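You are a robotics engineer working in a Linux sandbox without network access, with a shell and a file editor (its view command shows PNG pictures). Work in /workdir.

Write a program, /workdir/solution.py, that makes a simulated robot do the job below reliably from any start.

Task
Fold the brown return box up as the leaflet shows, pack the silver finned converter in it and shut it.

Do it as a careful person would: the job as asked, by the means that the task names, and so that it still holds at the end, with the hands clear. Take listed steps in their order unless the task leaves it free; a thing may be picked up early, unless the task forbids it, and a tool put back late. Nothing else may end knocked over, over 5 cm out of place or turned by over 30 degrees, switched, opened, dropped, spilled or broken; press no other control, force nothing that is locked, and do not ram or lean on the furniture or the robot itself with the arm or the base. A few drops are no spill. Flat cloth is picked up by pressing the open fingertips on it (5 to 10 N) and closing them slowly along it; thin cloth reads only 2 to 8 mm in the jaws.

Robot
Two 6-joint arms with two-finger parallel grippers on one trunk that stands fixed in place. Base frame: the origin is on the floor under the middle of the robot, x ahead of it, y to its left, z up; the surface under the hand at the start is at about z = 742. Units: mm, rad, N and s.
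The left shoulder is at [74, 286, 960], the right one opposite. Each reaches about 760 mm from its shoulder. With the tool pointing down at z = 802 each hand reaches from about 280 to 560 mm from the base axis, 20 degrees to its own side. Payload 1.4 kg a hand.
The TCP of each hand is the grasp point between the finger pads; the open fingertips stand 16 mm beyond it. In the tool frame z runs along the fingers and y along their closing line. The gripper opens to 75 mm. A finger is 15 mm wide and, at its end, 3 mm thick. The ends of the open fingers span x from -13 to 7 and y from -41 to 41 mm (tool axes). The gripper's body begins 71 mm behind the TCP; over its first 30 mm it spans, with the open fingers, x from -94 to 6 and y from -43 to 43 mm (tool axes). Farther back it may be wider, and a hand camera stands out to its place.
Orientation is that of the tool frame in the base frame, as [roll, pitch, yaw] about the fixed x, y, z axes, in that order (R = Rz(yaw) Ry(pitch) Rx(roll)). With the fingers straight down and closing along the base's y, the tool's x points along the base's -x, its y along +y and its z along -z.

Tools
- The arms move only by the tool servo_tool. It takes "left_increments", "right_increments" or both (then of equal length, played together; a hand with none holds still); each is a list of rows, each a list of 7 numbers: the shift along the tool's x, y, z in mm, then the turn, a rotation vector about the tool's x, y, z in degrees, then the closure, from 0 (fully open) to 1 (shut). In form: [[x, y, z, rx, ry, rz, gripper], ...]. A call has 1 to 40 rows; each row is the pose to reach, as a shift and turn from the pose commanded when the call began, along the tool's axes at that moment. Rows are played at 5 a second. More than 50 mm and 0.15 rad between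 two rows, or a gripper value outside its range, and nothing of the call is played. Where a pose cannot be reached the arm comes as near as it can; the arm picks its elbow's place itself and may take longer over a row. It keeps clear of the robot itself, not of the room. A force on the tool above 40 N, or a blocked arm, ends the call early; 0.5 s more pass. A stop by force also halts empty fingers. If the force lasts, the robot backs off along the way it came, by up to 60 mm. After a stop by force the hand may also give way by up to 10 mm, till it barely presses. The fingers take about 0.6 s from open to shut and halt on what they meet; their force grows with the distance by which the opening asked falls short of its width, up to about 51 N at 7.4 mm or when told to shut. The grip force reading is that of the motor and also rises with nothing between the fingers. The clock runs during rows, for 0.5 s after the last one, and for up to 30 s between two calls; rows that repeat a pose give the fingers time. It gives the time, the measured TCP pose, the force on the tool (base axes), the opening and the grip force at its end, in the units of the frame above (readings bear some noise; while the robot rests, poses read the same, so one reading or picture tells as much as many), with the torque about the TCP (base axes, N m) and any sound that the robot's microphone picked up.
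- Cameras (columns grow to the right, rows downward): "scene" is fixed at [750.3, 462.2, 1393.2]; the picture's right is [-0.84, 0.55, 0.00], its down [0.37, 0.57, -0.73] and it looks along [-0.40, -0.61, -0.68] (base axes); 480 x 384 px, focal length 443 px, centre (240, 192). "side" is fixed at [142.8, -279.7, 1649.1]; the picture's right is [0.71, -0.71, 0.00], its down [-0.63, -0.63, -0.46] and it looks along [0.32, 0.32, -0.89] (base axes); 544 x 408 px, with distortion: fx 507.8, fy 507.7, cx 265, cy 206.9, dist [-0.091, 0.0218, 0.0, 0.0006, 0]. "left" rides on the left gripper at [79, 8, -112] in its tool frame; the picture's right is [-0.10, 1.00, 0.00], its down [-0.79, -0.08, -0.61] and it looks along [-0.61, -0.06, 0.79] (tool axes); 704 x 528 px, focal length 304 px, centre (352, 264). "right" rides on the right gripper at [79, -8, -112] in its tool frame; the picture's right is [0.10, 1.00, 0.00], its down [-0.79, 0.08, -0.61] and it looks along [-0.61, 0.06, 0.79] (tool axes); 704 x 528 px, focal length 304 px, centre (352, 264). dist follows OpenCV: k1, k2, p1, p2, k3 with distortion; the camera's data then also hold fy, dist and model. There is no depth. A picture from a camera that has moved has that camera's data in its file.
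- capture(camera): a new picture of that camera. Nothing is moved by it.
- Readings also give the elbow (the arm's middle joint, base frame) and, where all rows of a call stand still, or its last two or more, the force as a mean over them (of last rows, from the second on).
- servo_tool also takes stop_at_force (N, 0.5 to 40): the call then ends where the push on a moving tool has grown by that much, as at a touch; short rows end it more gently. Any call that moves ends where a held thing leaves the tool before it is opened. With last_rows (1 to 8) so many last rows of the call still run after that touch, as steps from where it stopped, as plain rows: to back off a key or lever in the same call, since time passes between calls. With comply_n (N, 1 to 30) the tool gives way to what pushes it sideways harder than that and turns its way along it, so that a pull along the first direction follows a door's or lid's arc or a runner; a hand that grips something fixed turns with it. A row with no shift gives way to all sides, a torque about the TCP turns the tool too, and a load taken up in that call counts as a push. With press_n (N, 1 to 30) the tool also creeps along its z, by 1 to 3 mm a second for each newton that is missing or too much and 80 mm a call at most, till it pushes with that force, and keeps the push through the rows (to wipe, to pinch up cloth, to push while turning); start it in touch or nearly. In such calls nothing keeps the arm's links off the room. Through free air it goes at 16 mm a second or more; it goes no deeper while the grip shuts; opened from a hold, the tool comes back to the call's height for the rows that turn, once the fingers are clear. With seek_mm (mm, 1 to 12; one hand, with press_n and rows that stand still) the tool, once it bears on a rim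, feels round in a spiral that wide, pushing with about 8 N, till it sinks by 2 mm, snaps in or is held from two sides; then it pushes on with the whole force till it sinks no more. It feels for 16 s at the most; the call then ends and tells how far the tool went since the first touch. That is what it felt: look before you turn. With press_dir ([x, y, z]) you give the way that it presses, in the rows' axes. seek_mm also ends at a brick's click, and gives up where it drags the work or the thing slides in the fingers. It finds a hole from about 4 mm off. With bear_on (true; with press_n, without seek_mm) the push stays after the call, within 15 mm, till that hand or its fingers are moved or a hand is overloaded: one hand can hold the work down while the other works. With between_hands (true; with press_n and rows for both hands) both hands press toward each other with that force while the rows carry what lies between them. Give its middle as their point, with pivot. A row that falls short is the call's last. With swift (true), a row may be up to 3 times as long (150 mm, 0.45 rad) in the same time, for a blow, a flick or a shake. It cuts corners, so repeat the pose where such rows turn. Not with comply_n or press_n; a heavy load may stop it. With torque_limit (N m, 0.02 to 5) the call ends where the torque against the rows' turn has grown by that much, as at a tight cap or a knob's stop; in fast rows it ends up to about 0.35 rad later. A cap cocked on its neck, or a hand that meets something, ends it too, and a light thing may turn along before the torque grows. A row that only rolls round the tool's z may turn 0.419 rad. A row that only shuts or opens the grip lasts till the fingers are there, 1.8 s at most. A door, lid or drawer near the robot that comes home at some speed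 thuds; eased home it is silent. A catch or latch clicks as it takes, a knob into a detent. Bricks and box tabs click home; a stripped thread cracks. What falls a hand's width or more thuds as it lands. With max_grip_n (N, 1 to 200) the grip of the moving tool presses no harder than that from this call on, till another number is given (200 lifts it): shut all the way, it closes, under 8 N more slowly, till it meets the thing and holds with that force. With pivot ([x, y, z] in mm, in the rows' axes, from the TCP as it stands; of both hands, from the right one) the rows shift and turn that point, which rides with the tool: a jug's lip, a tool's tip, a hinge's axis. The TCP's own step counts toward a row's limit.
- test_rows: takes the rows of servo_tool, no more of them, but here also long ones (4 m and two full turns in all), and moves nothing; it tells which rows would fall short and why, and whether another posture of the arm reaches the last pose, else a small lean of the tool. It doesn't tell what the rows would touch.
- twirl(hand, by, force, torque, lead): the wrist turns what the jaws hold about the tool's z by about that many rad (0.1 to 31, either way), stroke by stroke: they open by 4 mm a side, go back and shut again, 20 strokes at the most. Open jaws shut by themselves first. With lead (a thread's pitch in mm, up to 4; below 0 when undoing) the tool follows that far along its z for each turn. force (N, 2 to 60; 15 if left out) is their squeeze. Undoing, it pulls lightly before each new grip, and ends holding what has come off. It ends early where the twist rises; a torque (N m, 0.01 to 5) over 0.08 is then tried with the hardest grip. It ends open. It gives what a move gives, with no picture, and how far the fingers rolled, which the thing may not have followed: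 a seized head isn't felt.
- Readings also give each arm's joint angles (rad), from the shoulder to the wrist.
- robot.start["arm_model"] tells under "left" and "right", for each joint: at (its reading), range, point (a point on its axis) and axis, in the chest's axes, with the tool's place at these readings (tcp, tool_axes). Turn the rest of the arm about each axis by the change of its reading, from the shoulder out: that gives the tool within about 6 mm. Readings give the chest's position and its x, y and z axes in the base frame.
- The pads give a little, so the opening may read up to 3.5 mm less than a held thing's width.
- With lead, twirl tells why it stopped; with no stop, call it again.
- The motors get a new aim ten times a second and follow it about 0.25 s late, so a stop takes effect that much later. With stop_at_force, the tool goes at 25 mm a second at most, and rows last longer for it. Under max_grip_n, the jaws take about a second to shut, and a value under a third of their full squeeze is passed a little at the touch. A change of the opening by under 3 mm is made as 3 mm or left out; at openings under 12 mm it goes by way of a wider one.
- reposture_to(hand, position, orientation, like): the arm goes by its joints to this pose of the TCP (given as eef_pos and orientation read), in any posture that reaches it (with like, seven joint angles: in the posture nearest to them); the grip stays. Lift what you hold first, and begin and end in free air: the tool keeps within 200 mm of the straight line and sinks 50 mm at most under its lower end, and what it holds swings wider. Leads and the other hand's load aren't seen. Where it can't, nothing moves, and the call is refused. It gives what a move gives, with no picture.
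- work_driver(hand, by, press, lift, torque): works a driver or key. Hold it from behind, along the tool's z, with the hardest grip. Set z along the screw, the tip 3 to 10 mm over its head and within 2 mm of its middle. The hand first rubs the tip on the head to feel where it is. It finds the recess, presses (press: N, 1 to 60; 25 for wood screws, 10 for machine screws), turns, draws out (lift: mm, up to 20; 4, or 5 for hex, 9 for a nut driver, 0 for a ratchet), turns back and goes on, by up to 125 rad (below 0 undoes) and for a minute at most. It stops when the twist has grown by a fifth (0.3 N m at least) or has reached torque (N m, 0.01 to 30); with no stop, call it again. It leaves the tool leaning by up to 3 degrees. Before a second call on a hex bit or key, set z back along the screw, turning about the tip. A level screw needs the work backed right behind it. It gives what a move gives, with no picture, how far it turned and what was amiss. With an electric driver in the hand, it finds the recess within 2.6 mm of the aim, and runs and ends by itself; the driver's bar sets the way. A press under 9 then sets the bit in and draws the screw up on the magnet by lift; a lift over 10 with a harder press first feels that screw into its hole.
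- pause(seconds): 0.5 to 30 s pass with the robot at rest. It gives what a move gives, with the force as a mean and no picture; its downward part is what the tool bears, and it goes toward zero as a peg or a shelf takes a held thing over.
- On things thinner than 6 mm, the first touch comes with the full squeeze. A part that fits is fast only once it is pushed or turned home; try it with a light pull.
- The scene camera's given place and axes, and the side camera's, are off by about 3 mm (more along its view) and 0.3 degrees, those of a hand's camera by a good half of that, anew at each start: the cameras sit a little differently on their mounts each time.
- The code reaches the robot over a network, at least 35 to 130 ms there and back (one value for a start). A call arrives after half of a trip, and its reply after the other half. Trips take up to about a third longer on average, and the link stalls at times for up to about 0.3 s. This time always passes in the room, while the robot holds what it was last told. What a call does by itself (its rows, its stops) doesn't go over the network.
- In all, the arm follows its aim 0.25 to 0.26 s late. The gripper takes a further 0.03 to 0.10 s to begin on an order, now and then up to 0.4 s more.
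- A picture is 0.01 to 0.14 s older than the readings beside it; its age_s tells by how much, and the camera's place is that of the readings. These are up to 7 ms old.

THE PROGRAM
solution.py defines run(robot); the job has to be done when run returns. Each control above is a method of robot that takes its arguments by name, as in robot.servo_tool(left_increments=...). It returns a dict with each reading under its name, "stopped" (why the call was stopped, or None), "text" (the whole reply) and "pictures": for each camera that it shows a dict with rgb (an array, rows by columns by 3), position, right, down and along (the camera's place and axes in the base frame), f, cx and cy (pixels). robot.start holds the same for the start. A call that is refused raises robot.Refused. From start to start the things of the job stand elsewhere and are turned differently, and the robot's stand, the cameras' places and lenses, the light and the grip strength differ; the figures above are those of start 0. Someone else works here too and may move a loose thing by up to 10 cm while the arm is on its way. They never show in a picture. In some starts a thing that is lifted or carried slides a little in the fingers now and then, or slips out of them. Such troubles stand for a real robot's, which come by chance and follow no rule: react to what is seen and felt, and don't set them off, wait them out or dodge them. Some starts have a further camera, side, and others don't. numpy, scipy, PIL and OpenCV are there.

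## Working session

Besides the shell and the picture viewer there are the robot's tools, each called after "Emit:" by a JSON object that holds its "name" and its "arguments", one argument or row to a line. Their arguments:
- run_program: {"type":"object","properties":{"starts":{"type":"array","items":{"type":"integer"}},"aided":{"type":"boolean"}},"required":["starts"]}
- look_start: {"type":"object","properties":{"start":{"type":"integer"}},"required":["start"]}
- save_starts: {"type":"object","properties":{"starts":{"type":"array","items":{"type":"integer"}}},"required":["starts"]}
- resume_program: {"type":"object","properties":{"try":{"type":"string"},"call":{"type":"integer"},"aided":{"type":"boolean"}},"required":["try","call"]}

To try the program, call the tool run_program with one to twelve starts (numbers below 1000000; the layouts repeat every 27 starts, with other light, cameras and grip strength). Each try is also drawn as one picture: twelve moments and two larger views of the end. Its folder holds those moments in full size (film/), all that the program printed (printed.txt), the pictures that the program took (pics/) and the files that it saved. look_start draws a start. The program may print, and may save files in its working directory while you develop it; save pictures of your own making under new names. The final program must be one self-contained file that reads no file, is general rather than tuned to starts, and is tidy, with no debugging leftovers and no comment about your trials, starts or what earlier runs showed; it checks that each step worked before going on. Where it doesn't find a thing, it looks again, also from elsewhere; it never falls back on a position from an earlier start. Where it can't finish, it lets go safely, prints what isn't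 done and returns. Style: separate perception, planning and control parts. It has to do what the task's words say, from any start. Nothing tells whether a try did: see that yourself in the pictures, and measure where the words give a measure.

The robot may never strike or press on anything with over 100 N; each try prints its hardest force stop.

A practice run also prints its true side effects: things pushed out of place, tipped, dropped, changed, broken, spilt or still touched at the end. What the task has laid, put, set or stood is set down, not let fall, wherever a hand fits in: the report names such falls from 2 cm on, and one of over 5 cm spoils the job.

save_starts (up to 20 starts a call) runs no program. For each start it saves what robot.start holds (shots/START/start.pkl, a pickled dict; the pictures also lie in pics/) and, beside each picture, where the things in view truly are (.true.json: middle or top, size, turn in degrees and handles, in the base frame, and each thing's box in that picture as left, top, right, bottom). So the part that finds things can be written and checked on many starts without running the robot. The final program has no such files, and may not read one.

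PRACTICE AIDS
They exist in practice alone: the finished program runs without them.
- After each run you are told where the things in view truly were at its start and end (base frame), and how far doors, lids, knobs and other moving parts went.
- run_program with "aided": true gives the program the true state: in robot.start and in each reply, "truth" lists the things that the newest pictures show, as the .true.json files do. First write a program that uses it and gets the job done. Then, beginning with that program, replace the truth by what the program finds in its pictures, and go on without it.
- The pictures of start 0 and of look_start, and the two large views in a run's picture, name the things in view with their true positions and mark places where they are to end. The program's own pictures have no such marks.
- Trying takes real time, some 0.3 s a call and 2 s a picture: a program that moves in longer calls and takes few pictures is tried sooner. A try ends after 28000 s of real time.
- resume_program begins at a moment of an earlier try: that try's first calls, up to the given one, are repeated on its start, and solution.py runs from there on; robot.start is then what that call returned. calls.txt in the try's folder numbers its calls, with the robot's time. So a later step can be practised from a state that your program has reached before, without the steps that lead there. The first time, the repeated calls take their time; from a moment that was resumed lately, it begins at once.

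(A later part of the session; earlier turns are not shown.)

```bash
cd /workdir; cat dev/track.py dev/arm.py dev/rig.py
```

```text
from scipy.ndimage import map_coordinates
def cam_pose(p):
    U, _, V = np.linalg.svd(np.array([p['right'], p['down'], p['along']]).T)
    return pose(U @ V, p['position'])
def twist(x):
    return pose(Rot.from_rotvec(x[3:]).as_matrix(), x[:3])
def project(p, C):
    xy = C[..., :2] / np.maximum(C[..., 2:], 1.0)
    if p.get('dist') is not None:
        k1, k2, p1, p2, k3 = p['dist']; x, y = xy[..., 0], xy[..., 1]; r2 = np.minimum(x * x + y * y, 1.5)
        g = 1 + r2 * (k1 + r2 * (k2 + r2 * k3))
        xy = np.stack([x * g + 2 * p1 * x * y + p2 * (r2 + 2 * x * x), y * g + p1 * (r2 + 2 * y * y) + 2 * p2 * x * y], -1)
    return xy * [p['f'], p.get('fy', p['f'])] + [p['cx'] - 0.5, p['cy'] - 0.5]
SAMPLES = outline_samples()

def sample_points(angles, S=SAMPLES):
    F = np.array(list(panel_frames(angles).values()))[S[:, 0].astype(int)]
    P = np.einsum('nij,nj->ni', F[:, :3, :3], S[:, 1:4]) + F[:, :3, 3]
    return P, np.einsum('nij,nj->ni', F[:, :3, :3], S[:, 7:10])

def render(p, T, angles, k=3):
    """mask of the box in the picture; T: box to camera"""
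    h, w = p['rgb'].shape[:2]; mask = np.zeros((h * k, w * k), np.uint8)
    def pix(P):
        C = apply(T, P)
        if C[:, 2].min() < 15:
            out = []
            for a, b in zip(C, np.roll(C, -1, 0)):
                if a[2] >= 15: out.append(a)
                if (a[2] >= 15) != (b[2] >= 15): out.append(a + (b - a) * (15 - a[2]) / (b[2] - a[2]))
            if len(out) < 3: return None
            C = np.array(out)
        return np.round(((project(p, C) + 0.5) * k - 0.5) * 8).astype(np.int32)
    for name, F in panel_frames(angles).items():
        poly = np.array(PANELS[name][3], float)
        lo, hi = (apply(F, np.c_[poly, np.full(len(poly), z)]) for z in (0, THICK))
        faces = [lo, hi] + [np.array([lo[i - 1], lo[i], hi[i], hi[i - 1]]) for i in range(len(poly))]
        for f in faces:
            q = pix(f)
            if q is not None: cv2.fillPoly(mask, [q], 1, shift=3)
        if name == 'base':
            for slot in SLOTS:
                q = [pix(np.c_[slot, np.full(4, z)]) for z in (0, THICK)]
                if q[0] is None or q[1] is None: continue
                area, inter = cv2.intersectConvexConvex(q[0].astype('f4'), q[1].astype('f4'))
                if area > 0: cv2.fillPoly(mask, [inter.reshape(-1, 2).round().astype(np.int32)], 0, shift=3)
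    return mask

def lookup(img, xy, order=1):
    return map_coordinates(img, [xy[..., 1], xy[..., 0]], order=order, mode='nearest')

class View:
    def __init__(s, p):
        s.p = p; rgb = cv2.GaussianBlur(p['rgb'].astype('f4'), (0, 0), 0.7) + 2
        sm = cv2.GaussianBlur(rgb, (0, 0), 1.0)
        gr, br = sm[..., 1] / sm[..., 0], sm[..., 2] / sm[..., 0]
        card = (gr > 0.72) & (gr < 0.88) & (br > 0.48) & (br < 0.72) & (sm[..., 0] > 50)
        s.kg, s.kb = (np.median(gr[card]), np.median(br[card])) if card.sum() > 200 else (0.82, 0.62)
        s.d = (rgb[..., 1] - s.kg * rgb[..., 0]) + (rgb[..., 2] - s.kb * rgb[..., 0])
        s.card = (np.abs(gr - s.kg) < 0.07) & (np.abs(br - s.kb) < 0.12)
        s.mat = (gr > s.kg * 1.19) & (sm[..., 1] > sm[..., 2] * 1.02) & (sm[..., 1] > 55)
        s.lum = rgb.mean(-1)
    def edges(s, T, angles, reach):
        p = s.p; h, w = s.d.shape; k = 3
        mask = render(p, T, angles, k)
        P, tang = sample_points(angles); C = apply(T, P)
        xy = project(p, C); t = project(p, apply(T, P + tang)) - xy
        t /= np.linalg.norm(t, axis=1)[:, None] + 1e-9
        n = np.c_[t[:, 1], -t[:, 0]]
        inside = lambda q: lookup(mask, (q + 0.5) * k - 0.5, 0) > 0
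        n[inside(xy + 0.8 * n)] *= -1
        ok = (C[:, 2] > 20) & (xy > 6).all(1) & (xy < [w - 7, h - 7]).all(1)
        for a in (0.8, 2, 4): ok &= ~inside(xy + a * n)
        for a in (0.8, 2.5): ok &= inside(xy - a * n)
        idx = np.flatnonzero(ok); xy, n, t = xy[idx], n[idx], t[idx]
        st = np.arange(-reach - 8, reach + 8.1, 0.5)
        line = xy[:, None] + st[None, :, None] * n[:, None]
        D = sum(lookup(s.d, line + a * t[:, None]) for a in (-1.2, 0, 1.2)) / 3
        card, mat = lookup(s.card.astype('f4'), line), lookup(s.mat.astype('f4'), line)
        m = len(st); c = np.arange(16, m - 16)
        grad = D[:, c + 3] - D[:, c - 3]
        good = (np.maximum(card[:, c - 7], card[:, c - 15]) > 0.5) & (np.maximum(mat[:, c + 5], mat[:, c + 8]) > 0.5)
        score = grad * good * np.exp(-0.5 * (st[c] / (reach + 1e-3)) ** 2)
        j = score.argmax(1); r = np.arange(len(idx)); keep = score[r, j] > 8
        j = c[j]
        near = j[:, None] + np.arange(-4, 5); g = np.maximum(D[r[:, None], near + 1] - D[r[:, None], near - 1], 0) ** 2 + 1e-6
        off = (g * st[near]).sum(1) / g.sum(1) + 0.15
        return idx[keep], (xy + off[:, None] * n)[keep], n[keep], len(idx)

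def gauss_newton(fun, x, sigma, scale, x0=None, iters=4, eps=1e-3):
    x = np.array(x, float); x0 = np.zeros_like(x) if x0 is None else x0
    for _ in range(iters):
        r = fun(x); J = np.array([(fun(x + eps * sigma[i] * np.eye(len(x))[i]) - r) / eps for i in range(len(x))]).T
        w = 1 / (1 + (r / scale) ** 2) / scale ** 2
        H = J.T @ (J * w[:, None]) + np.eye(len(x))
        x = x - sigma * np.linalg.solve(H, J.T @ (w * r) + (x - x0) / sigma)
    return x, fun(x), H / np.outer(sigma, sigma)

def fit_view(v, T0, angles={}, reaches=(40, 25, 12, 6, 3, 3)):
    """T0: box to camera."""
    x = np.zeros(6); P, _ = sample_points(angles)
    for reach in reaches:
        idx, xy, n, total = v.edges(twist(x) @ T0, angles, reach)
        f = lambda x: ((project(v.p, apply(twist(x) @ T0, P[idx])) - xy) * n).sum(1)
        x, r, H = gauss_newton(f, x, np.array([12, 12, 12, .06, .06, .06]), max(reach / 4, 0.7))
    return twist(x) @ T0, dict(idx=idx, xy=xy, n=n, r=r, total=total, H=H)

def overlay(v, T, angles={}, fit=None, k=2):
    im = cv2.resize(v.p['rgb'][..., ::-1], None, fx=k, fy=k, interpolation=cv2.INTER_CUBIC)
    for name, F in panel_frames(angles).items():
        for poly in [PANELS[name][3]] + (SLOTS if name == 'base' else []):
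            C = apply(T @ F, np.c_[poly, np.full(len(poly), THICK)])
            if C[:, 2].min() > 10: cv2.polylines(im, [(((project(v.p, C) + .5) * k - .5) * 8).round().astype(np.int32)], True, (255, 80, 0), 1, cv2.LINE_AA, 3)
    if fit:
        for q in fit['xy']: cv2.circle(im, tuple(((q + .5) * k - .5).round().astype(int)), 1, (0, 0, 255), -1)
    return im
TABLE = 740.0
TIP = pose(np.eye(3), [0, 0, 16.0])
inv = np.linalg.inv
def mount(h):
    s = 1 if h == 'left' else -1
    U, _, V = np.linalg.svd(np.array([[-0.0978 * s, -0.7869, -0.6093], [0.9952, -0.0773 * s, -0.0596 * s], [0, -0.6123, 0.7906]]))
    return pose(U @ V, [79.05, 7.6 * s, -112.15])
def shift(p): return pose(np.eye(3), p)
def pose_gap(A, B):
    """small motion that takes B to A, in base axes"""
    return np.r_[A[:3, 3] - B[:3, 3], rotvec(A[:3, :3] @ B[:3, :3].T)]
DEG = np.pi / 180
class ArmModel:
    SIGMA = np.r_[[3 * DEG] * 6, [8, 8, 4], [0.7 * DEG] * 3, [1.5, 1.5, 3], [0.3 * DEG] * 3, [0.4 * DEG] * 6, [1.0] * 2]
    MID = np.array([.7, .7, 1.4, .8, 1.5, 0])
    def __init__(s, start, h):
        s.h = h; s.chain = Chain(start, h); s.x = np.zeros(len(s.SIGMA)); s.mount = mount(h)
        s.tip_in_camera = inv(s.mount) @ TIP
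    def camera(s, q, x=None):
        x = s.x if x is None else x
        T, P, _ = s.chain.frames(q + x[:6] + x[18:24] * (q - s.MID))
        T[:3, 3] += x[24] * (P[2] - P[1]) / 264 + x[25] * (P[3] - P[2]) / 252
        B = shift([400, 0, TABLE])
        return B @ twist(x[6:12]) @ inv(B) @ T @ s.mount @ twist(x[12:18])
    def tip(s, q): return s.camera(q) @ s.tip_in_camera
    def solve(s, T, q, margin=0.01):
        """joint readings at which the fingertips truly are at T"""
        q = np.array(q, float); W = np.array([1, 1, 1, 200, 200, 200.]); c = s.chain
        for _ in range(40):
            M = s.tip(q); e = pose_gap(T, M) * W
            if np.linalg.norm(e) < 0.03: break
            _, P, A = c.frames(q + s.x[:6])
            J = np.vstack([np.cross(A, M[:3, 3] - P).T, A.T]) * W[:, None]
            d = np.linalg.solve(J.T @ J + 25 * np.eye(6), J.T @ e)
            q = np.clip(q + d / max(1, np.abs(d).max() / 0.4), c.lo + margin, c.hi - margin)
        return q, np.linalg.norm(e)
    def joints_of_picture(s, p, q):
        return s.chain.ik(cam_pose(p) @ inv(s.mount), q, -0.1)[0]

def box_pose(b): return pose(rz(np.degrees(b[2])), [b[0], b[1], TABLE])

def calibrate(models, views, box, box_sigma=(30, 30, 0.2)):
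    """views: (hand, q, T box->camera, H)"""
    n = len(ArmModel.SIGMA); at = {'left': 0, 'right': n}
    sigma = np.r_[ArmModel.SIGMA, ArmModel.SIGMA, box_sigma]
    x0 = np.r_[np.zeros(2 * n), box]; x = np.r_[models['left'].x, models['right'].x, box]
    floor = np.diag(np.r_[[0.35] * 3, [0.06 * DEG] * 3] ** 2)
    whiten = [np.linalg.cholesky(inv(2 * inv(H) + floor)).T for _, _, _, H in views]
    def gap(x, v):
        h, q, T, _ = v
        E = inv(models[h].camera(q, x[at[h]:at[h] + n])) @ box_pose(x[-3:]) @ inv(T)
        return np.r_[E[:3, 3], rotvec(E[:3, :3])]
    for it in range(5):
        A = np.eye(len(x)); g = (x - x0) / sigma; chi = []
        for v, W in zip(views, whiten):
            r = W @ gap(x, v); cols = np.r_[at[v[0]]:at[v[0]] + n, 2 * n:2 * n + 3]
            J = np.array([(W @ gap(x + 1e-3 * sigma[i] * np.eye(len(x))[i], v) - r) / 1e-3 for i in cols]).T
            w = 1 / (1 + r @ r / 25) if it > 1 else 1.0
            A[np.ix_(cols, cols)] += w * J.T @ J; g[cols] += w * J.T @ r; chi.append(np.linalg.norm(r))
        x = x - sigma * np.linalg.solve(A, g)
    for h in at: models[h].x = x[at[h]:at[h] + n]
    return x[-3:], np.array(chi)

def fingertip_pixel(p, guess):
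    """Where the end of an open finger shows against a plain light background, or None."""
    x0, y0 = np.round(guess).astype(int) - [20, 12]
    patch = p['rgb'][y0:y0 + 26, x0:x0 + 40].astype('f4').mean(-1)
    patch = cv2.resize(patch, None, fx=4, fy=4, interpolation=cv2.INTER_CUBIC)
    dark, light = np.percentile(patch[72:], 8), np.median(patch[:40])
    if light < 1.6 * dark or patch[:16].min() < 0.7 * light: return None
    n, label, stats, _ = cv2.connectedComponentsWithStats((patch < (dark + light) / 2).astype(np.uint8))
    if n < 2: return None
    blob = label == 1 + stats[1:, 4].argmax(); width = blob.sum(1)
    top = np.argmax(width >= 10)
    if not 8 < top < 76 or not 22 < width[top + 16] < 52: return None
    col = np.nonzero(blob[top + 4:top + 20])[1].mean()
    return np.array([x0 + (col + 0.5) / 4 - 0.5, y0 + top / 4 - 0.5])

def tips_from_pictures(model, pictures, opening=74.8):
    """The fingertips' pose in the camera frame, from where the open fingers show."""
    ends = np.array([[6, -1, 16], [6, 1, 16]]) * [1, opening / 2 + 1.6, 1]
    C = apply(inv(model.mount), ends); bias = np.array([[-0.8, 0.7], [1.3, 0.7]]); p = pictures[0]
    seen = [[q for q in (fingertip_pixel(k, project(p, c)) for k in pictures) if q is not None] for c in C]
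    if not all(seen): return None
    pix = np.array([np.median(q, 0) for q in seen]) - bias
    t, r, _ = gauss_newton(lambda t: (project(p, C + t) - pix).ravel(), np.zeros(3), np.array([2., 2., 4.]), 0.5)
    return shift(t) @ inv(model.mount) @ TIP
HANDS = ('left', 'right')
HAND = {1: 'left', -1: 'right'}
STIFF = np.array([80, 80, 80, 10, 10, 10.]); DRAG = np.array([.5, .8, .6, .1, .07, .06]); FLEX = 0.06
class Aim:
    """The fingertips' pose T and opening, and the force F (base axes) that the tool point `at` is to put on the work."""
    def __init__(s, T, opening=None, F=(0, 0, 0), at=(0, 0, 0)):
        s.T, s.opening, s.F, s.at = T, opening, np.array(F, float), np.array(at, float)
    def point(s): return apply(s.T, s.at)
def spot(B, p, R, opening=None, F=(0, 0, 0), finger=0, x=0.):
    at = np.array([x, finger * (opening or 0) / 2, 0.])
    return Aim(B @ pose(R, np.array(p, float) - R @ at), opening, B[:3, :3] @ F, at)
def between(A, B, step, turn):
    P = interp(A.T, B.T, step, turn); n = len(P)
    return [Aim(T, A.opening + (B.opening - A.opening) * (k + 1) / n, A.F + (B.F - A.F) * (k + 1) / n, B.at) for k, T in enumerate(P)]
CHECK = None
class Rig:
    def __init__(s, robot, start=None):
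        s.robot = robot; s.last = robot.start; s.start = start = start or robot.start
        s.model = {h: ArmModel(start, h) for h in HANDS}
        s.log = []; s.calls = 0; s.truth = {}; s.bias = {h: np.zeros(3) for h in HANDS}
        s.qc = {h: s.joints(h) for h in HANDS}; s.qd = dict(s.qc)
        s.cmd = {h: read_pose(robot.start, h) for h in HANDS}
        s.now = {h: Aim(s.tip(h), 75.0) for h in HANDS}
    def joints(s, h):
        return s.model[h].chain.ik(read_pose(s.last, h), np.array(s.last[h + '_joint angles'])[Chain.JOINTS], -0.1)[0]
    def tip(s, h):
        q = s.joints(h)
        return s.model[h].tip(q - FLEX * (s.qc[h] - q))
    def point(s, h): return apply(s.tip(h), s.now[h].at)
    def push(s, h):
        q = s.joints(h); _, P, A = s.model[h].chain.frames(q)
        J = np.cross(A, s.point(h) - P) / 1000
        return np.linalg.lstsq(J / DRAG[:, None], STIFF * (s.qc[h] - q) / DRAG, rcond=None)[0]
    def plan(s, h, path):
        q = s.qd[h]; out = []; m = s.model[h]
        for k, a in enumerate(path):
            q, e = m.solve(a.T, q)
            if e > 0.5: raise RuntimeError('unreachable %s row %d of %d err %.1f q %s p %s' % (h, k, len(path), e, q, a.T[:3, 3]))
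            _, P, A = m.chain.frames(q)
            tau = np.cross(A, a.point() - P) @ a.F / 1000
            out.append((q, np.clip(q + (1 + FLEX) * tau / STIFF, m.chain.lo + 0.005, m.chain.hi - 0.005), a))
        return out
    def play(s, paths, **kw):
        n = max(len(p) for p in paths.values()); Q = {}
        for h, path in paths.items():
            Q[h] = s.plan(h, path); Q[h] += Q[h][-1:] * (n - len(path))
        if CHECK: CHECK(s, Q)
        fine = {h: [] for h in Q}; prev = {h: s.qc[h] for h in Q}
        for k in range(n):
            gaps = [pose_gap(s.model[h].chain.fk(Q[h][k][1]), s.model[h].chain.fk(prev[h])) for h in Q]
            m = int(max(max(np.linalg.norm(d[:3]) / 42, np.linalg.norm(d[3:]) / 0.13) for d in gaps)) + 1
            for h in Q:
                qd, q, a = Q[h][k]
                fine[h] += [(qd, prev[h] + (q - prev[h]) * (j + 1) / m, a) for j in range(m)]; prev[h] = q
        Q = fine; n = len(Q[h])
        for i in range(0, n, 40):
            args = {}
            for h in paths:
                rows = []
                for qd, q, a in Q[h][i:i + 40]:
                    T = s.model[h].chain.fk(q); D = inv(s.cmd[h]) @ T
                    rows.append([*map(float, D[:3, 3]), *map(float, np.degrees(rotvec(D[:3, :3]))), float(np.clip(1 - a.opening / 75, 0, 1))])
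                args[h + '_increments'] = rows; s.cmd[h], s.qc[h], s.qd[h], s.now[h] = T, q, qd, a
            s.last = s.robot.servo_tool(**args, **kw); s.note()
            if s.last['stopped'] and 'held thing' in s.last['stopped']:
                k = i + int(s.last['stopped'].split('row ')[1].split()[0]) - 1
                for h in paths: s.cmd[h] = read_pose(s.last, h); s.qc[h] = s.joints(h); s.qd[h] = Q[h][k][0]
                print('  slipped'); return s.play({h: [a for _, _, a in Q[h][k:]] for h in paths}, **kw)
            if 'out of reach' in s.last['text'] or (s.last['stopped'] and 'stop_at_force' not in kw): raise RuntimeError('call cut short')
            if s.last['stopped']:
                print('STOPPED', s.last['stopped'])
                for h in paths: s.cmd[h] = read_pose(s.last, h); s.qd[h] = s.qc[h] = s.joints(h); s.now[h] = Aim(s.tip(h), s.now[h].opening)
                break
        return s.last
    def state(s): return dict(cmd=dict(s.cmd), qc=dict(s.qc), qd=dict(s.qd), now={h: dict(vars(a)) for h, a in s.now.items()})
    def note(s):
        s.calls += 1
        s.log.append(dict(kind='move', r={k: v for k, v in s.last.items() if k != 'pictures'}, **s.state()))
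        if 'truth' in s.last: s.truth.update(truth_of(s.last))
        for l in s.last['text'].split('\n'):
            if not l.startswith(('time_s', 'left_', 'right_', 'chest', 'left joints', 'right joints', 'stops so far', 'stopped in')): print('  NOTE', l)
    def go(s, step=30., turn=0.12, hold=0, options={}, **targets):
        paths = {}
        for h, Ts in targets.items():
            A = s.now[h]; A = Aim(s.model[h].tip(s.qd[h]), A.opening, A.F, A.at); paths[h] = []
            for T in (Ts if isinstance(Ts, list) else [Ts]):
                T = Aim(T.T, A.opening if T.opening is None else T.opening, T.F, T.at)
                paths[h] += between(A, T, step, turn); A = T
            paths[h] += [A] * hold
        return s.play(paths, **options)
    def move(s, h, aims, step=30., hold=0, **kw): return s.go(step=step, hold=hold, **{h: aims}, **kw)
    def insist(s, h, aim, axes=None, tries=3, within=1.2):
        """Bring the tool point to the aim against whatever resists, along the given axes."""
        extra = np.zeros(3); P = np.eye(3) if axes is None else np.array(axes).T @ np.array(axes)
        for _ in range(tries):
            e = P @ (aim.point() - s.point(h))
            if np.linalg.norm(e) < within: return True
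            extra += e
            s.move(h, Aim(shift(extra) @ aim.T, aim.opening, aim.F, aim.at), 3, 1)
        return np.linalg.norm(P @ (aim.point() - s.point(h))) < 2 * within
    def follow(s, h, aims, within=1.5, tries=3, gain=0.8, limit=35, step=4, turn=0.07, tag=None, B=None):
        """Take the tool point through the aims one by one; what it falls short by is added to the command and kept."""
        for aim in aims:
            for k in range(tries):
                s.move(h, Aim(shift(s.bias[h]) @ aim.T, aim.opening, aim.F, aim.at), step, 0, turn=turn)
                e = aim.point() - s.point(h)
                if np.linalg.norm(e) < within: break
                s.bias[h] = s.bias[h] + gain * e; s.bias[h] *= min(1, limit / np.linalg.norm(s.bias[h]))
            if tag: s.show(h, '%s k%d o%.0f' % (tag, k, s.last[h + '_opening']), B)
    def pause(s, t): s.last = s.robot.pause(seconds=t); s.note()
    def snap(s, cam):
        r = s.robot.capture(camera=cam); s.seen = r; s.calls += 1
        if 'truth' in r: s.truth.update(truth_of(r))
        s.log.append(dict(kind='pic', cam=cam, r=r, truth=dict(s.truth), last={k: v for k, v in s.last.items() if k != 'pictures'}, **s.state()))
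        return r['pictures'][cam]
    def save(s): pickle.dump(dict(start=s.start, log=s.log, model={h: (m.x, m.tip_in_camera) for h, m in s.model.items()}), open('log.pkl', 'wb'))
    def show(s, h, tag, B):
        t = s.truth
        ang = {''.join(w[0] for w in k.split()): v['now'] for k, v in t.items() if 'now' in v}
        old = getattr(s, 'shown', {}); new = {k: v for k, v in ang.items() if abs(v - old.get(k, 0)) > 0.9}; s.shown = {**old, **new}
        bx = t.get('box'); where = '%d %d %d %d' % (*bx['centre'][:2], bx['yaw'] + 90, bx['tilt']) if bx else ''
        same = where == getattr(s, 'where', None); s.where = where
        f = lambda v: ' '.join('%.1f' % x for x in v)
        print('%s %s %s F %s |%s| %s' % (tag, h[0], f(apply(inv(B), s.point(h))), f(B[:3, :3].T @ s.push(h)), ' '.join('%s=%.0f' % kv for kv in new.items()), '' if same else where))
```

```bash
cd /workdir; cat dev/common.py dev/main.py
```

```text
def cs(a): return np.cos(np.radians(a)), np.sin(np.radians(a))
def park(g, s, z=130):
    return spot(g.B, (-10, s * 215, z), tool(-s * 65, 20, 0))
def rise(g, h, dz, opening=None):
    a = g.now[h]
    return Aim(shift([0, 0, dz]) @ a.T, opening)
def angle(g, name, default):
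    return g.truth[name]['now'] if name in g.truth and not FAKE else default
def locate(g):
    if FAKE: return
    t = truth_of(g.last)
    pairs = [((0, 0), t['box']['centre'][:2])] if 'box' in t else []
    pairs += [(p, t[k]['pivot'][:2]) for k, p in (('left side', (0, 81.5)), ('right side', (0, -81.5)), ('front wall', (-49, 0)), ('back wall', (49, 0))) if k in t]
    if len(pairs) < 3: print('not located'); return
    a, b = (np.array([complex(*p[i]) for p in pairs]) for i in (0, 1))
    w = np.angle(((b - b.mean()) * (a - a.mean()).conj()).sum()); c = b.mean() - a.mean() * np.exp(1j * w)
    g.B = box_pose([c.real, c.imag, w])
def hold(g, s, u, v, force, az=82, tilt=36, opening=45, high=70):
    h = HAND[s]; R = tool(-s * az, tilt, 0); at = lambda z, f=0: spot(g.B, (u, v, z), R, opening, (0, 0, -f), x=7)
    g.move(h, [at(high), at(14)], hold=1)
    g.move(h, [at(3), at(3, force / 2), at(3, force)], 5, 1); g.show(h, 'hold', g.B); locate(g)
def ease(g, h):
    a = g.now[h]; return [Aim(a.T, None, a.F / 2, a.at), Aim(a.T, None, a.F * 0, a.at)]
def unhold(g, s):
    h = HAND[s]; g.move(h, ease(g, h) + [rise(g, h, 70), park(g, s)])
class Stroke:
    """Aims for a finger pad that folds a flat panel up about the crease through `at`; `out` is the heading from crease to edge."""
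    def __init__(s, g, h, at, out, width, effort, yaw, lean=0, opening=30):
        s.g, s.h, s.r, s.T, s.opening = g, h, width, effort, opening
        s.C = g.B @ pose(rz(out), [*at, 0]); s.R = rx(lean) @ rz(yaw - out) @ DOWN; s.finger = np.sign(s.R[0, 1])
        s.x = 0 if not lean else (7 if s.R[2, 0] < 0 else -5)
    def aim(s, d, z, fd=0, fz=0, tilt=4): return spot(s.C, (d, 0, z), ry(tilt) @ s.R, s.opening, (fd, 0, fz), s.finger, s.x)
    def prise(s, top=36):
        g, h, r, at = s.g, s.h, s.r, s.aim; N = 4 * s.T
        g.move(h, [at(r + 10, 70), at(r + 9, 14)], hold=1)
        g.move(h, at(r + 7, 1, 0, -3), 5, 1)
        g.move(h, [at(r, 0, -2, -3), at(r - 1, 0, -0.4 * N, -3), at(r - 2, 0, -0.7 * N, -4), at(r - 3, 0, -N, -4)], 3, 1); g.show(h, 'push', g.B)
        def arc(a, N):
            c, n = cs(a); ft = min(a / 14, 1.3) * s.T
            return at((r - 2) * c, r * n, -N * c - ft * n, -N * n + ft * c + 1.5)
        g.move(h, [arc(a, 0.86 * N) for a in range(0, top + 1, 3)], 5, 1); g.show(h, 'lift', g.B)
        g.move(h, [arc(top, 0.4 * N), at(r - 2, r / 2), at(r + 10, r / 2 - 3)], 6)
    def along(s, a, tilt, load=1., depth=8):
        c, n = cs(a); T = s.T * load; N = T / np.tan(np.radians(np.clip(a + tilt, 16, 90)))
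        ec, en = cs(max(a, 90 - tilt))
        return s.aim(s.r * c + 1.5 * n - depth * ec, max(1.5 + s.r * n - 1.5 * c - depth * en, 0.5), -N * c - T * n, -N * n + T * c, tilt)
    def sweep(s, top, tilt, start=12, end_tilt=None):
        g, h, r = s.g, s.h, s.r; t = lambda a: tilt if end_tilt is None else np.interp(a, [60, 130], [tilt, end_tilt])
        g.move(h, [s.aim(r + 9, 3, tilt=tilt), s.aim(r + 4, 1, 0, -2, tilt)], 6, 1); g.show(h, 'seat', g.B)
        g.move(h, [s.along(start, tilt, 0.4)] + [s.along(a, t(a)) for a in (*range(start, 48, 4), *range(48, top, 10), top)], 10, 2); g.show(h, 'top', g.B)
    def leave(s, top, tilt):
        s.g.move(s.h, [s.along(top - 15, tilt, 0), s.along(min(top - 30, 100), tilt, 0), s.aim(10, s.r + 5, tilt=tilt), s.aim(18, 75, tilt=tilt)], 12); s.g.show(s.h, 'off', s.g.B)
def side(g, s):
    k = Stroke(g, HAND[s], (0, s * 81.5), s * 90, 38, 3.5, 0)
    k.prise(); k.sweep(148, 30); k.leave(140, 30)
def feasible(g, h, aim):
    return g.model[h].solve(aim.T, g.qd[h], 0.06)[1] < 0.5
def in_panel(B, name, angles, p, z, x, opening):
    """Fingers astride a panel: tips at its point p, pointing along z (flat blank's axes)."""
    z, x = np.array(z, float), np.array(x, float)
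    return Aim(B @ panel_frames(angles)[name] @ pose(np.array([x, np.cross(z, x), z]).T, [*p, THICK / 2]), opening)
def ear(g, s, e, h=None, top=160):
    h = h or HAND[s]; wall = HAND[s] + ' side'; name = HAND[s] + (' front ear' if e < 0 else ' back ear'); th0 = angle(g, wall, 68)
    def at(a, th, opening, up=0, flip=1):
        return in_panel(g.B, name, {wall: th, name: a}, (e * 79, s * (81.5 + 17 + up)), (0, -s, 0), (-e * flip, 0, 0), opening)
    best = None
    for flip in (1, -1):
        ok = []; q = g.qd[h]
        for a in range(0, top + 1, 5):
            q, err = g.model[h].solve(at(a, 80, 0, 0, flip).T, q, 0.06)
            if err < 0.5: ok.append(a)
        if ok and (best is None or len(ok) > len(best[1])): best = flip, ok
    flip, ok = best; a0, a1 = ok[0] + 5 * (ok[0] > 0), ok[-1]; print('ear', name, flip, a0, a1)
    first = lambda up: Aim(pose(at(a0, 80, 0, 0, flip).T[:3, :3], at(0, th0, 0, up).T[:3, 3]), 36)
    g.move(h, [first(55), first(2)], hold=1); g.show(h, 'down', g.B)
    g.move(h, [at(a0, 78, 14, 0, flip), at(a0, 80, 0, 0, flip)], 8, 2); g.show(h, 'pinch %.1f' % g.last[h + '_opening'], g.B)
    g.move(h, [at(a, 80, 0, 0, flip) for a in range(a0, a1 + 1, 5)], 8, 2); g.show(h, 'turned', g.B)
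    g.move(h, [at(a, 80, 0, 0, flip) for a in range(a1, 99, -7)] + [at(95, 76, 20, 0, flip)] * 3 + [at(95, 76, 24, 55, flip)], 12); g.show(h, 'off', g.B)
def slide(g, h, goal, u=0, f=15, az=-60, opening=70):
    at = lambda B, z, f=0, side=(0, 0): spot(B, (u, 0, z), tool(az, 0, 0), opening, B[:3, :3].T @ (*side, -f))
    g.move(h, [at(g.B, 70), at(g.B, 14)], hold=1); g.move(h, [at(g.B, 3), at(g.B, 3, f / 2), at(g.B, 3, f)], 5, 1); g.show(h, 'press', g.B)
    B = box_pose(goal); d = (at(B, 3).point() - at(g.B, 3).point())[:2]; pull = 0.42 * f * d / max(np.linalg.norm(d), 5)
    g.move(h, [at(g.B, 3, f, pull / 2), at(g.B, 3, f, pull), at(B, 3, f, pull)], 5, 2, turn=0.04); g.show(h, 'drag', B)
    g.move(h, [at(B, 3, f)], 5, 2); g.show(h, 'drag', B)
    g.move(h, [at(B, 3, f / 2), at(B, 3, 0), rise(g, h, 70), park(g, 1 if h == 'left' else -1)]); locate(g)
    if FAKE: g.B = B
def drag(g):
    g.go(left=park(g, 1), right=park(g, -1)); g.snap('scene'); g.snap('side')
    slide(g, 'left', [362, 92, 0])
def left_side(g):
    hold(g, -1, 0, -42, 22); side(g, 1); g.move('left', park(g, 1)); unhold(g, -1)
def right_side(g):
    hold(g, 1, 0, 42, 22); side(g, -1)
def ears(g):
    g.move('right', park(g, -1)); unhold(g, 1)
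    for s in (-1, 1):
        hold(g, -s, 150, -s * 72, 15, az=70, tilt=40, opening=40); ear(g, s, -1); ear(g, s, 1); g.move(HAND[s], park(g, s)); unhold(g, -s)
def reach(g, h, aims, margin=0.06):
    """How many of the aims, from the first on, the hand can reach."""
    q = g.qd[h]
    for k, a in enumerate(aims):
        q, err = g.model[h].solve(a.T, q, margin)
        if err > 0.5: return k
    return len(aims)
def carry(g, goals):
    """Slide the box through these poses, holding a side wall."""
    Bs = [g.B] + [box_pose([x, y, np.radians(w)]) for x, y, w in goals]
    while len(Bs) > 1:
        def at(s, flip, B, th, opening=0, up=0):
            return in_panel(B, HAND[s] + ' side', {HAND[s] + ' side': th}, (0, s * (81.5 + 18 + up)), (0, -s, 0), (-flip, 0, 0), opening)
        n, h, s, flip = max((reach(g, h, [at(s, flip, Bs[0], 78, 0, 55)] + [at(s, flip, B, 78) for B in Bs]) - 1, h, s, flip) for h in HANDS for s in (1, -1) for flip in (1, -1))
        print('carry', n, h, s, flip); assert n > 1
        th0 = angle(g, HAND[s] + ' side', 66); a = lambda *k: at(s, flip, *k)
        first = lambda up: Aim(pose(a(g.B, 78).T[:3, :3], a(g.B, th0 + 3, 0, up).T[:3, 3]), 36)
        g.move(h, [first(55), first(2)], hold=1)
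        g.move(h, [a(g.B, 76, 14), a(g.B, 78)], 8, 2); g.show(h, 'pinch', g.B)
        g.move(h, [a(B, 78, 0, 2) for B in Bs[:n]], 10, 2, turn=0.08); Bs = Bs[n - 1:]; g.B = Bs[0]; g.show(h, 'there', g.B)
        g.move(h, [a(g.B, 75, 20)] * 3 + [a(g.B, 75, 24, 55)], 12); g.show(h, 'off', g.B)
        g.move(h, park(g, 1 if h == 'left' else -1))
def turn(g):
    carry(g, [(364 + w / 4, 85 - w / 6, w) for w in range(10, 91, 10)]); g.snap('scene'); g.snap('side'); g.pause(0.5); locate(g)
def park(g, s, z=130):
    return spot(shift([350, 85, 740]), (0, s * 215, z), tool(-s * 65, 20, 0))
def press(g, h, u, v, force, az, tilt=36, opening=45, high=70, side=(0, 0)):
    R = tool(az, tilt, 0); at = lambda z, f=0: spot(g.B, (u, v, z), R, opening, (0, 0, -f), x=7)
    g.move(h, [at(high), at(14)], hold=1)
    g.move(h, [at(3), at(3, force / 2), at(3, force)], 5, 1); g.show(h, 'hold', g.B); locate(g)
def chain(w, b):
    iw = min(12, b / 2) + max(0, b - 147)
    return panel_frames({'front wall': w, 'wall top': b - iw, 'inner wall': iw})
def pad(g, u, z, tilt, opening, fu=0, fz=0, v=8, finger=-1):
    """The outer (or inner) finger's tip at u, z; the jaws close along u."""
    R = ry(-tilt) @ rz(-90) @ DOWN
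    return spot(g.B, (u, v, z), R, opening, (fu, 0, fz), finger * np.sign(R[0, 1]))
def postures(g, h, aim, margin=0.06):
    out = []
    for q6 in (0, -1.6, 1.6):
        q, e = g.model[h].solve(aim.T, np.array([0, 0.9, 1.0, 1.0, 1.57, q6]), margin)
        if e < 0.5: return q
def reach2(g, h, aims, margin=0.06):
    q = postures(g, h, aims[0], margin)
    if q is None: return 0
    for k, a in enumerate(aims):
        q, err = g.model[h].solve(a.T, q, margin)
        if err > 0.5: return k
    return len(aims)
def hop(g, h, aim, lift=40):
    m = g.model[h]; a, b = g.qd[h], postures(g, h, aim); n = int(np.abs(b - a).max() / 0.1) + 3; o = g.now[h].opening
    g.play({h: [Aim(shift([0, 0, lift * np.sin(np.pi * t) ** 0.5]) @ m.tip(a + (b - a) * t), o + ((aim.opening or 0) - o) * t) for t in np.linspace(0, 0.9999, n)[1:]]})
FAKE = False
def run(robot):
    stages = list(STAGES)
    if FROM:
        S = pickle.load(open('/workdir/runs/%s/state_%s.pkl' % FROM, 'rb'))
        g = Rig(robot, S['start']); g.calls = S['calls']; g.truth = S['truth']
        for h in HANDS: g.model[h].x, g.model[h].tip_in_camera = S['model'][h]
        g.cmd, g.qc, g.qd = S['cmd'], S['qc'], S['qd']; g.now = {h: Aim(**a) for h, a in S['now'].items()}
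        g.B = S['B']; stages = stages[[f.__name__ for f in stages].index(FROM[1]) + 1:]
    else:
        g = Rig(robot); c = CAL[START]; g.B = box_pose(c['box'])
        for h in HANDS: g.model[h].x, g.model[h].tip_in_camera = map(np.array, c[h])
    try:
        for f in stages:
            f(g); print('==', f.__name__, 'call', g.calls, 't=%.0f' % g.last['time_s'])
            pickle.dump(dict(start=g.start, calls=g.calls, truth=g.truth, B=g.B, model={h: (m.x, m.tip_in_camera) for h, m in g.model.items()}, **g.state()), open('state_%s.pkl' % f.__name__, 'wb'))
    finally:
        g.save()
```

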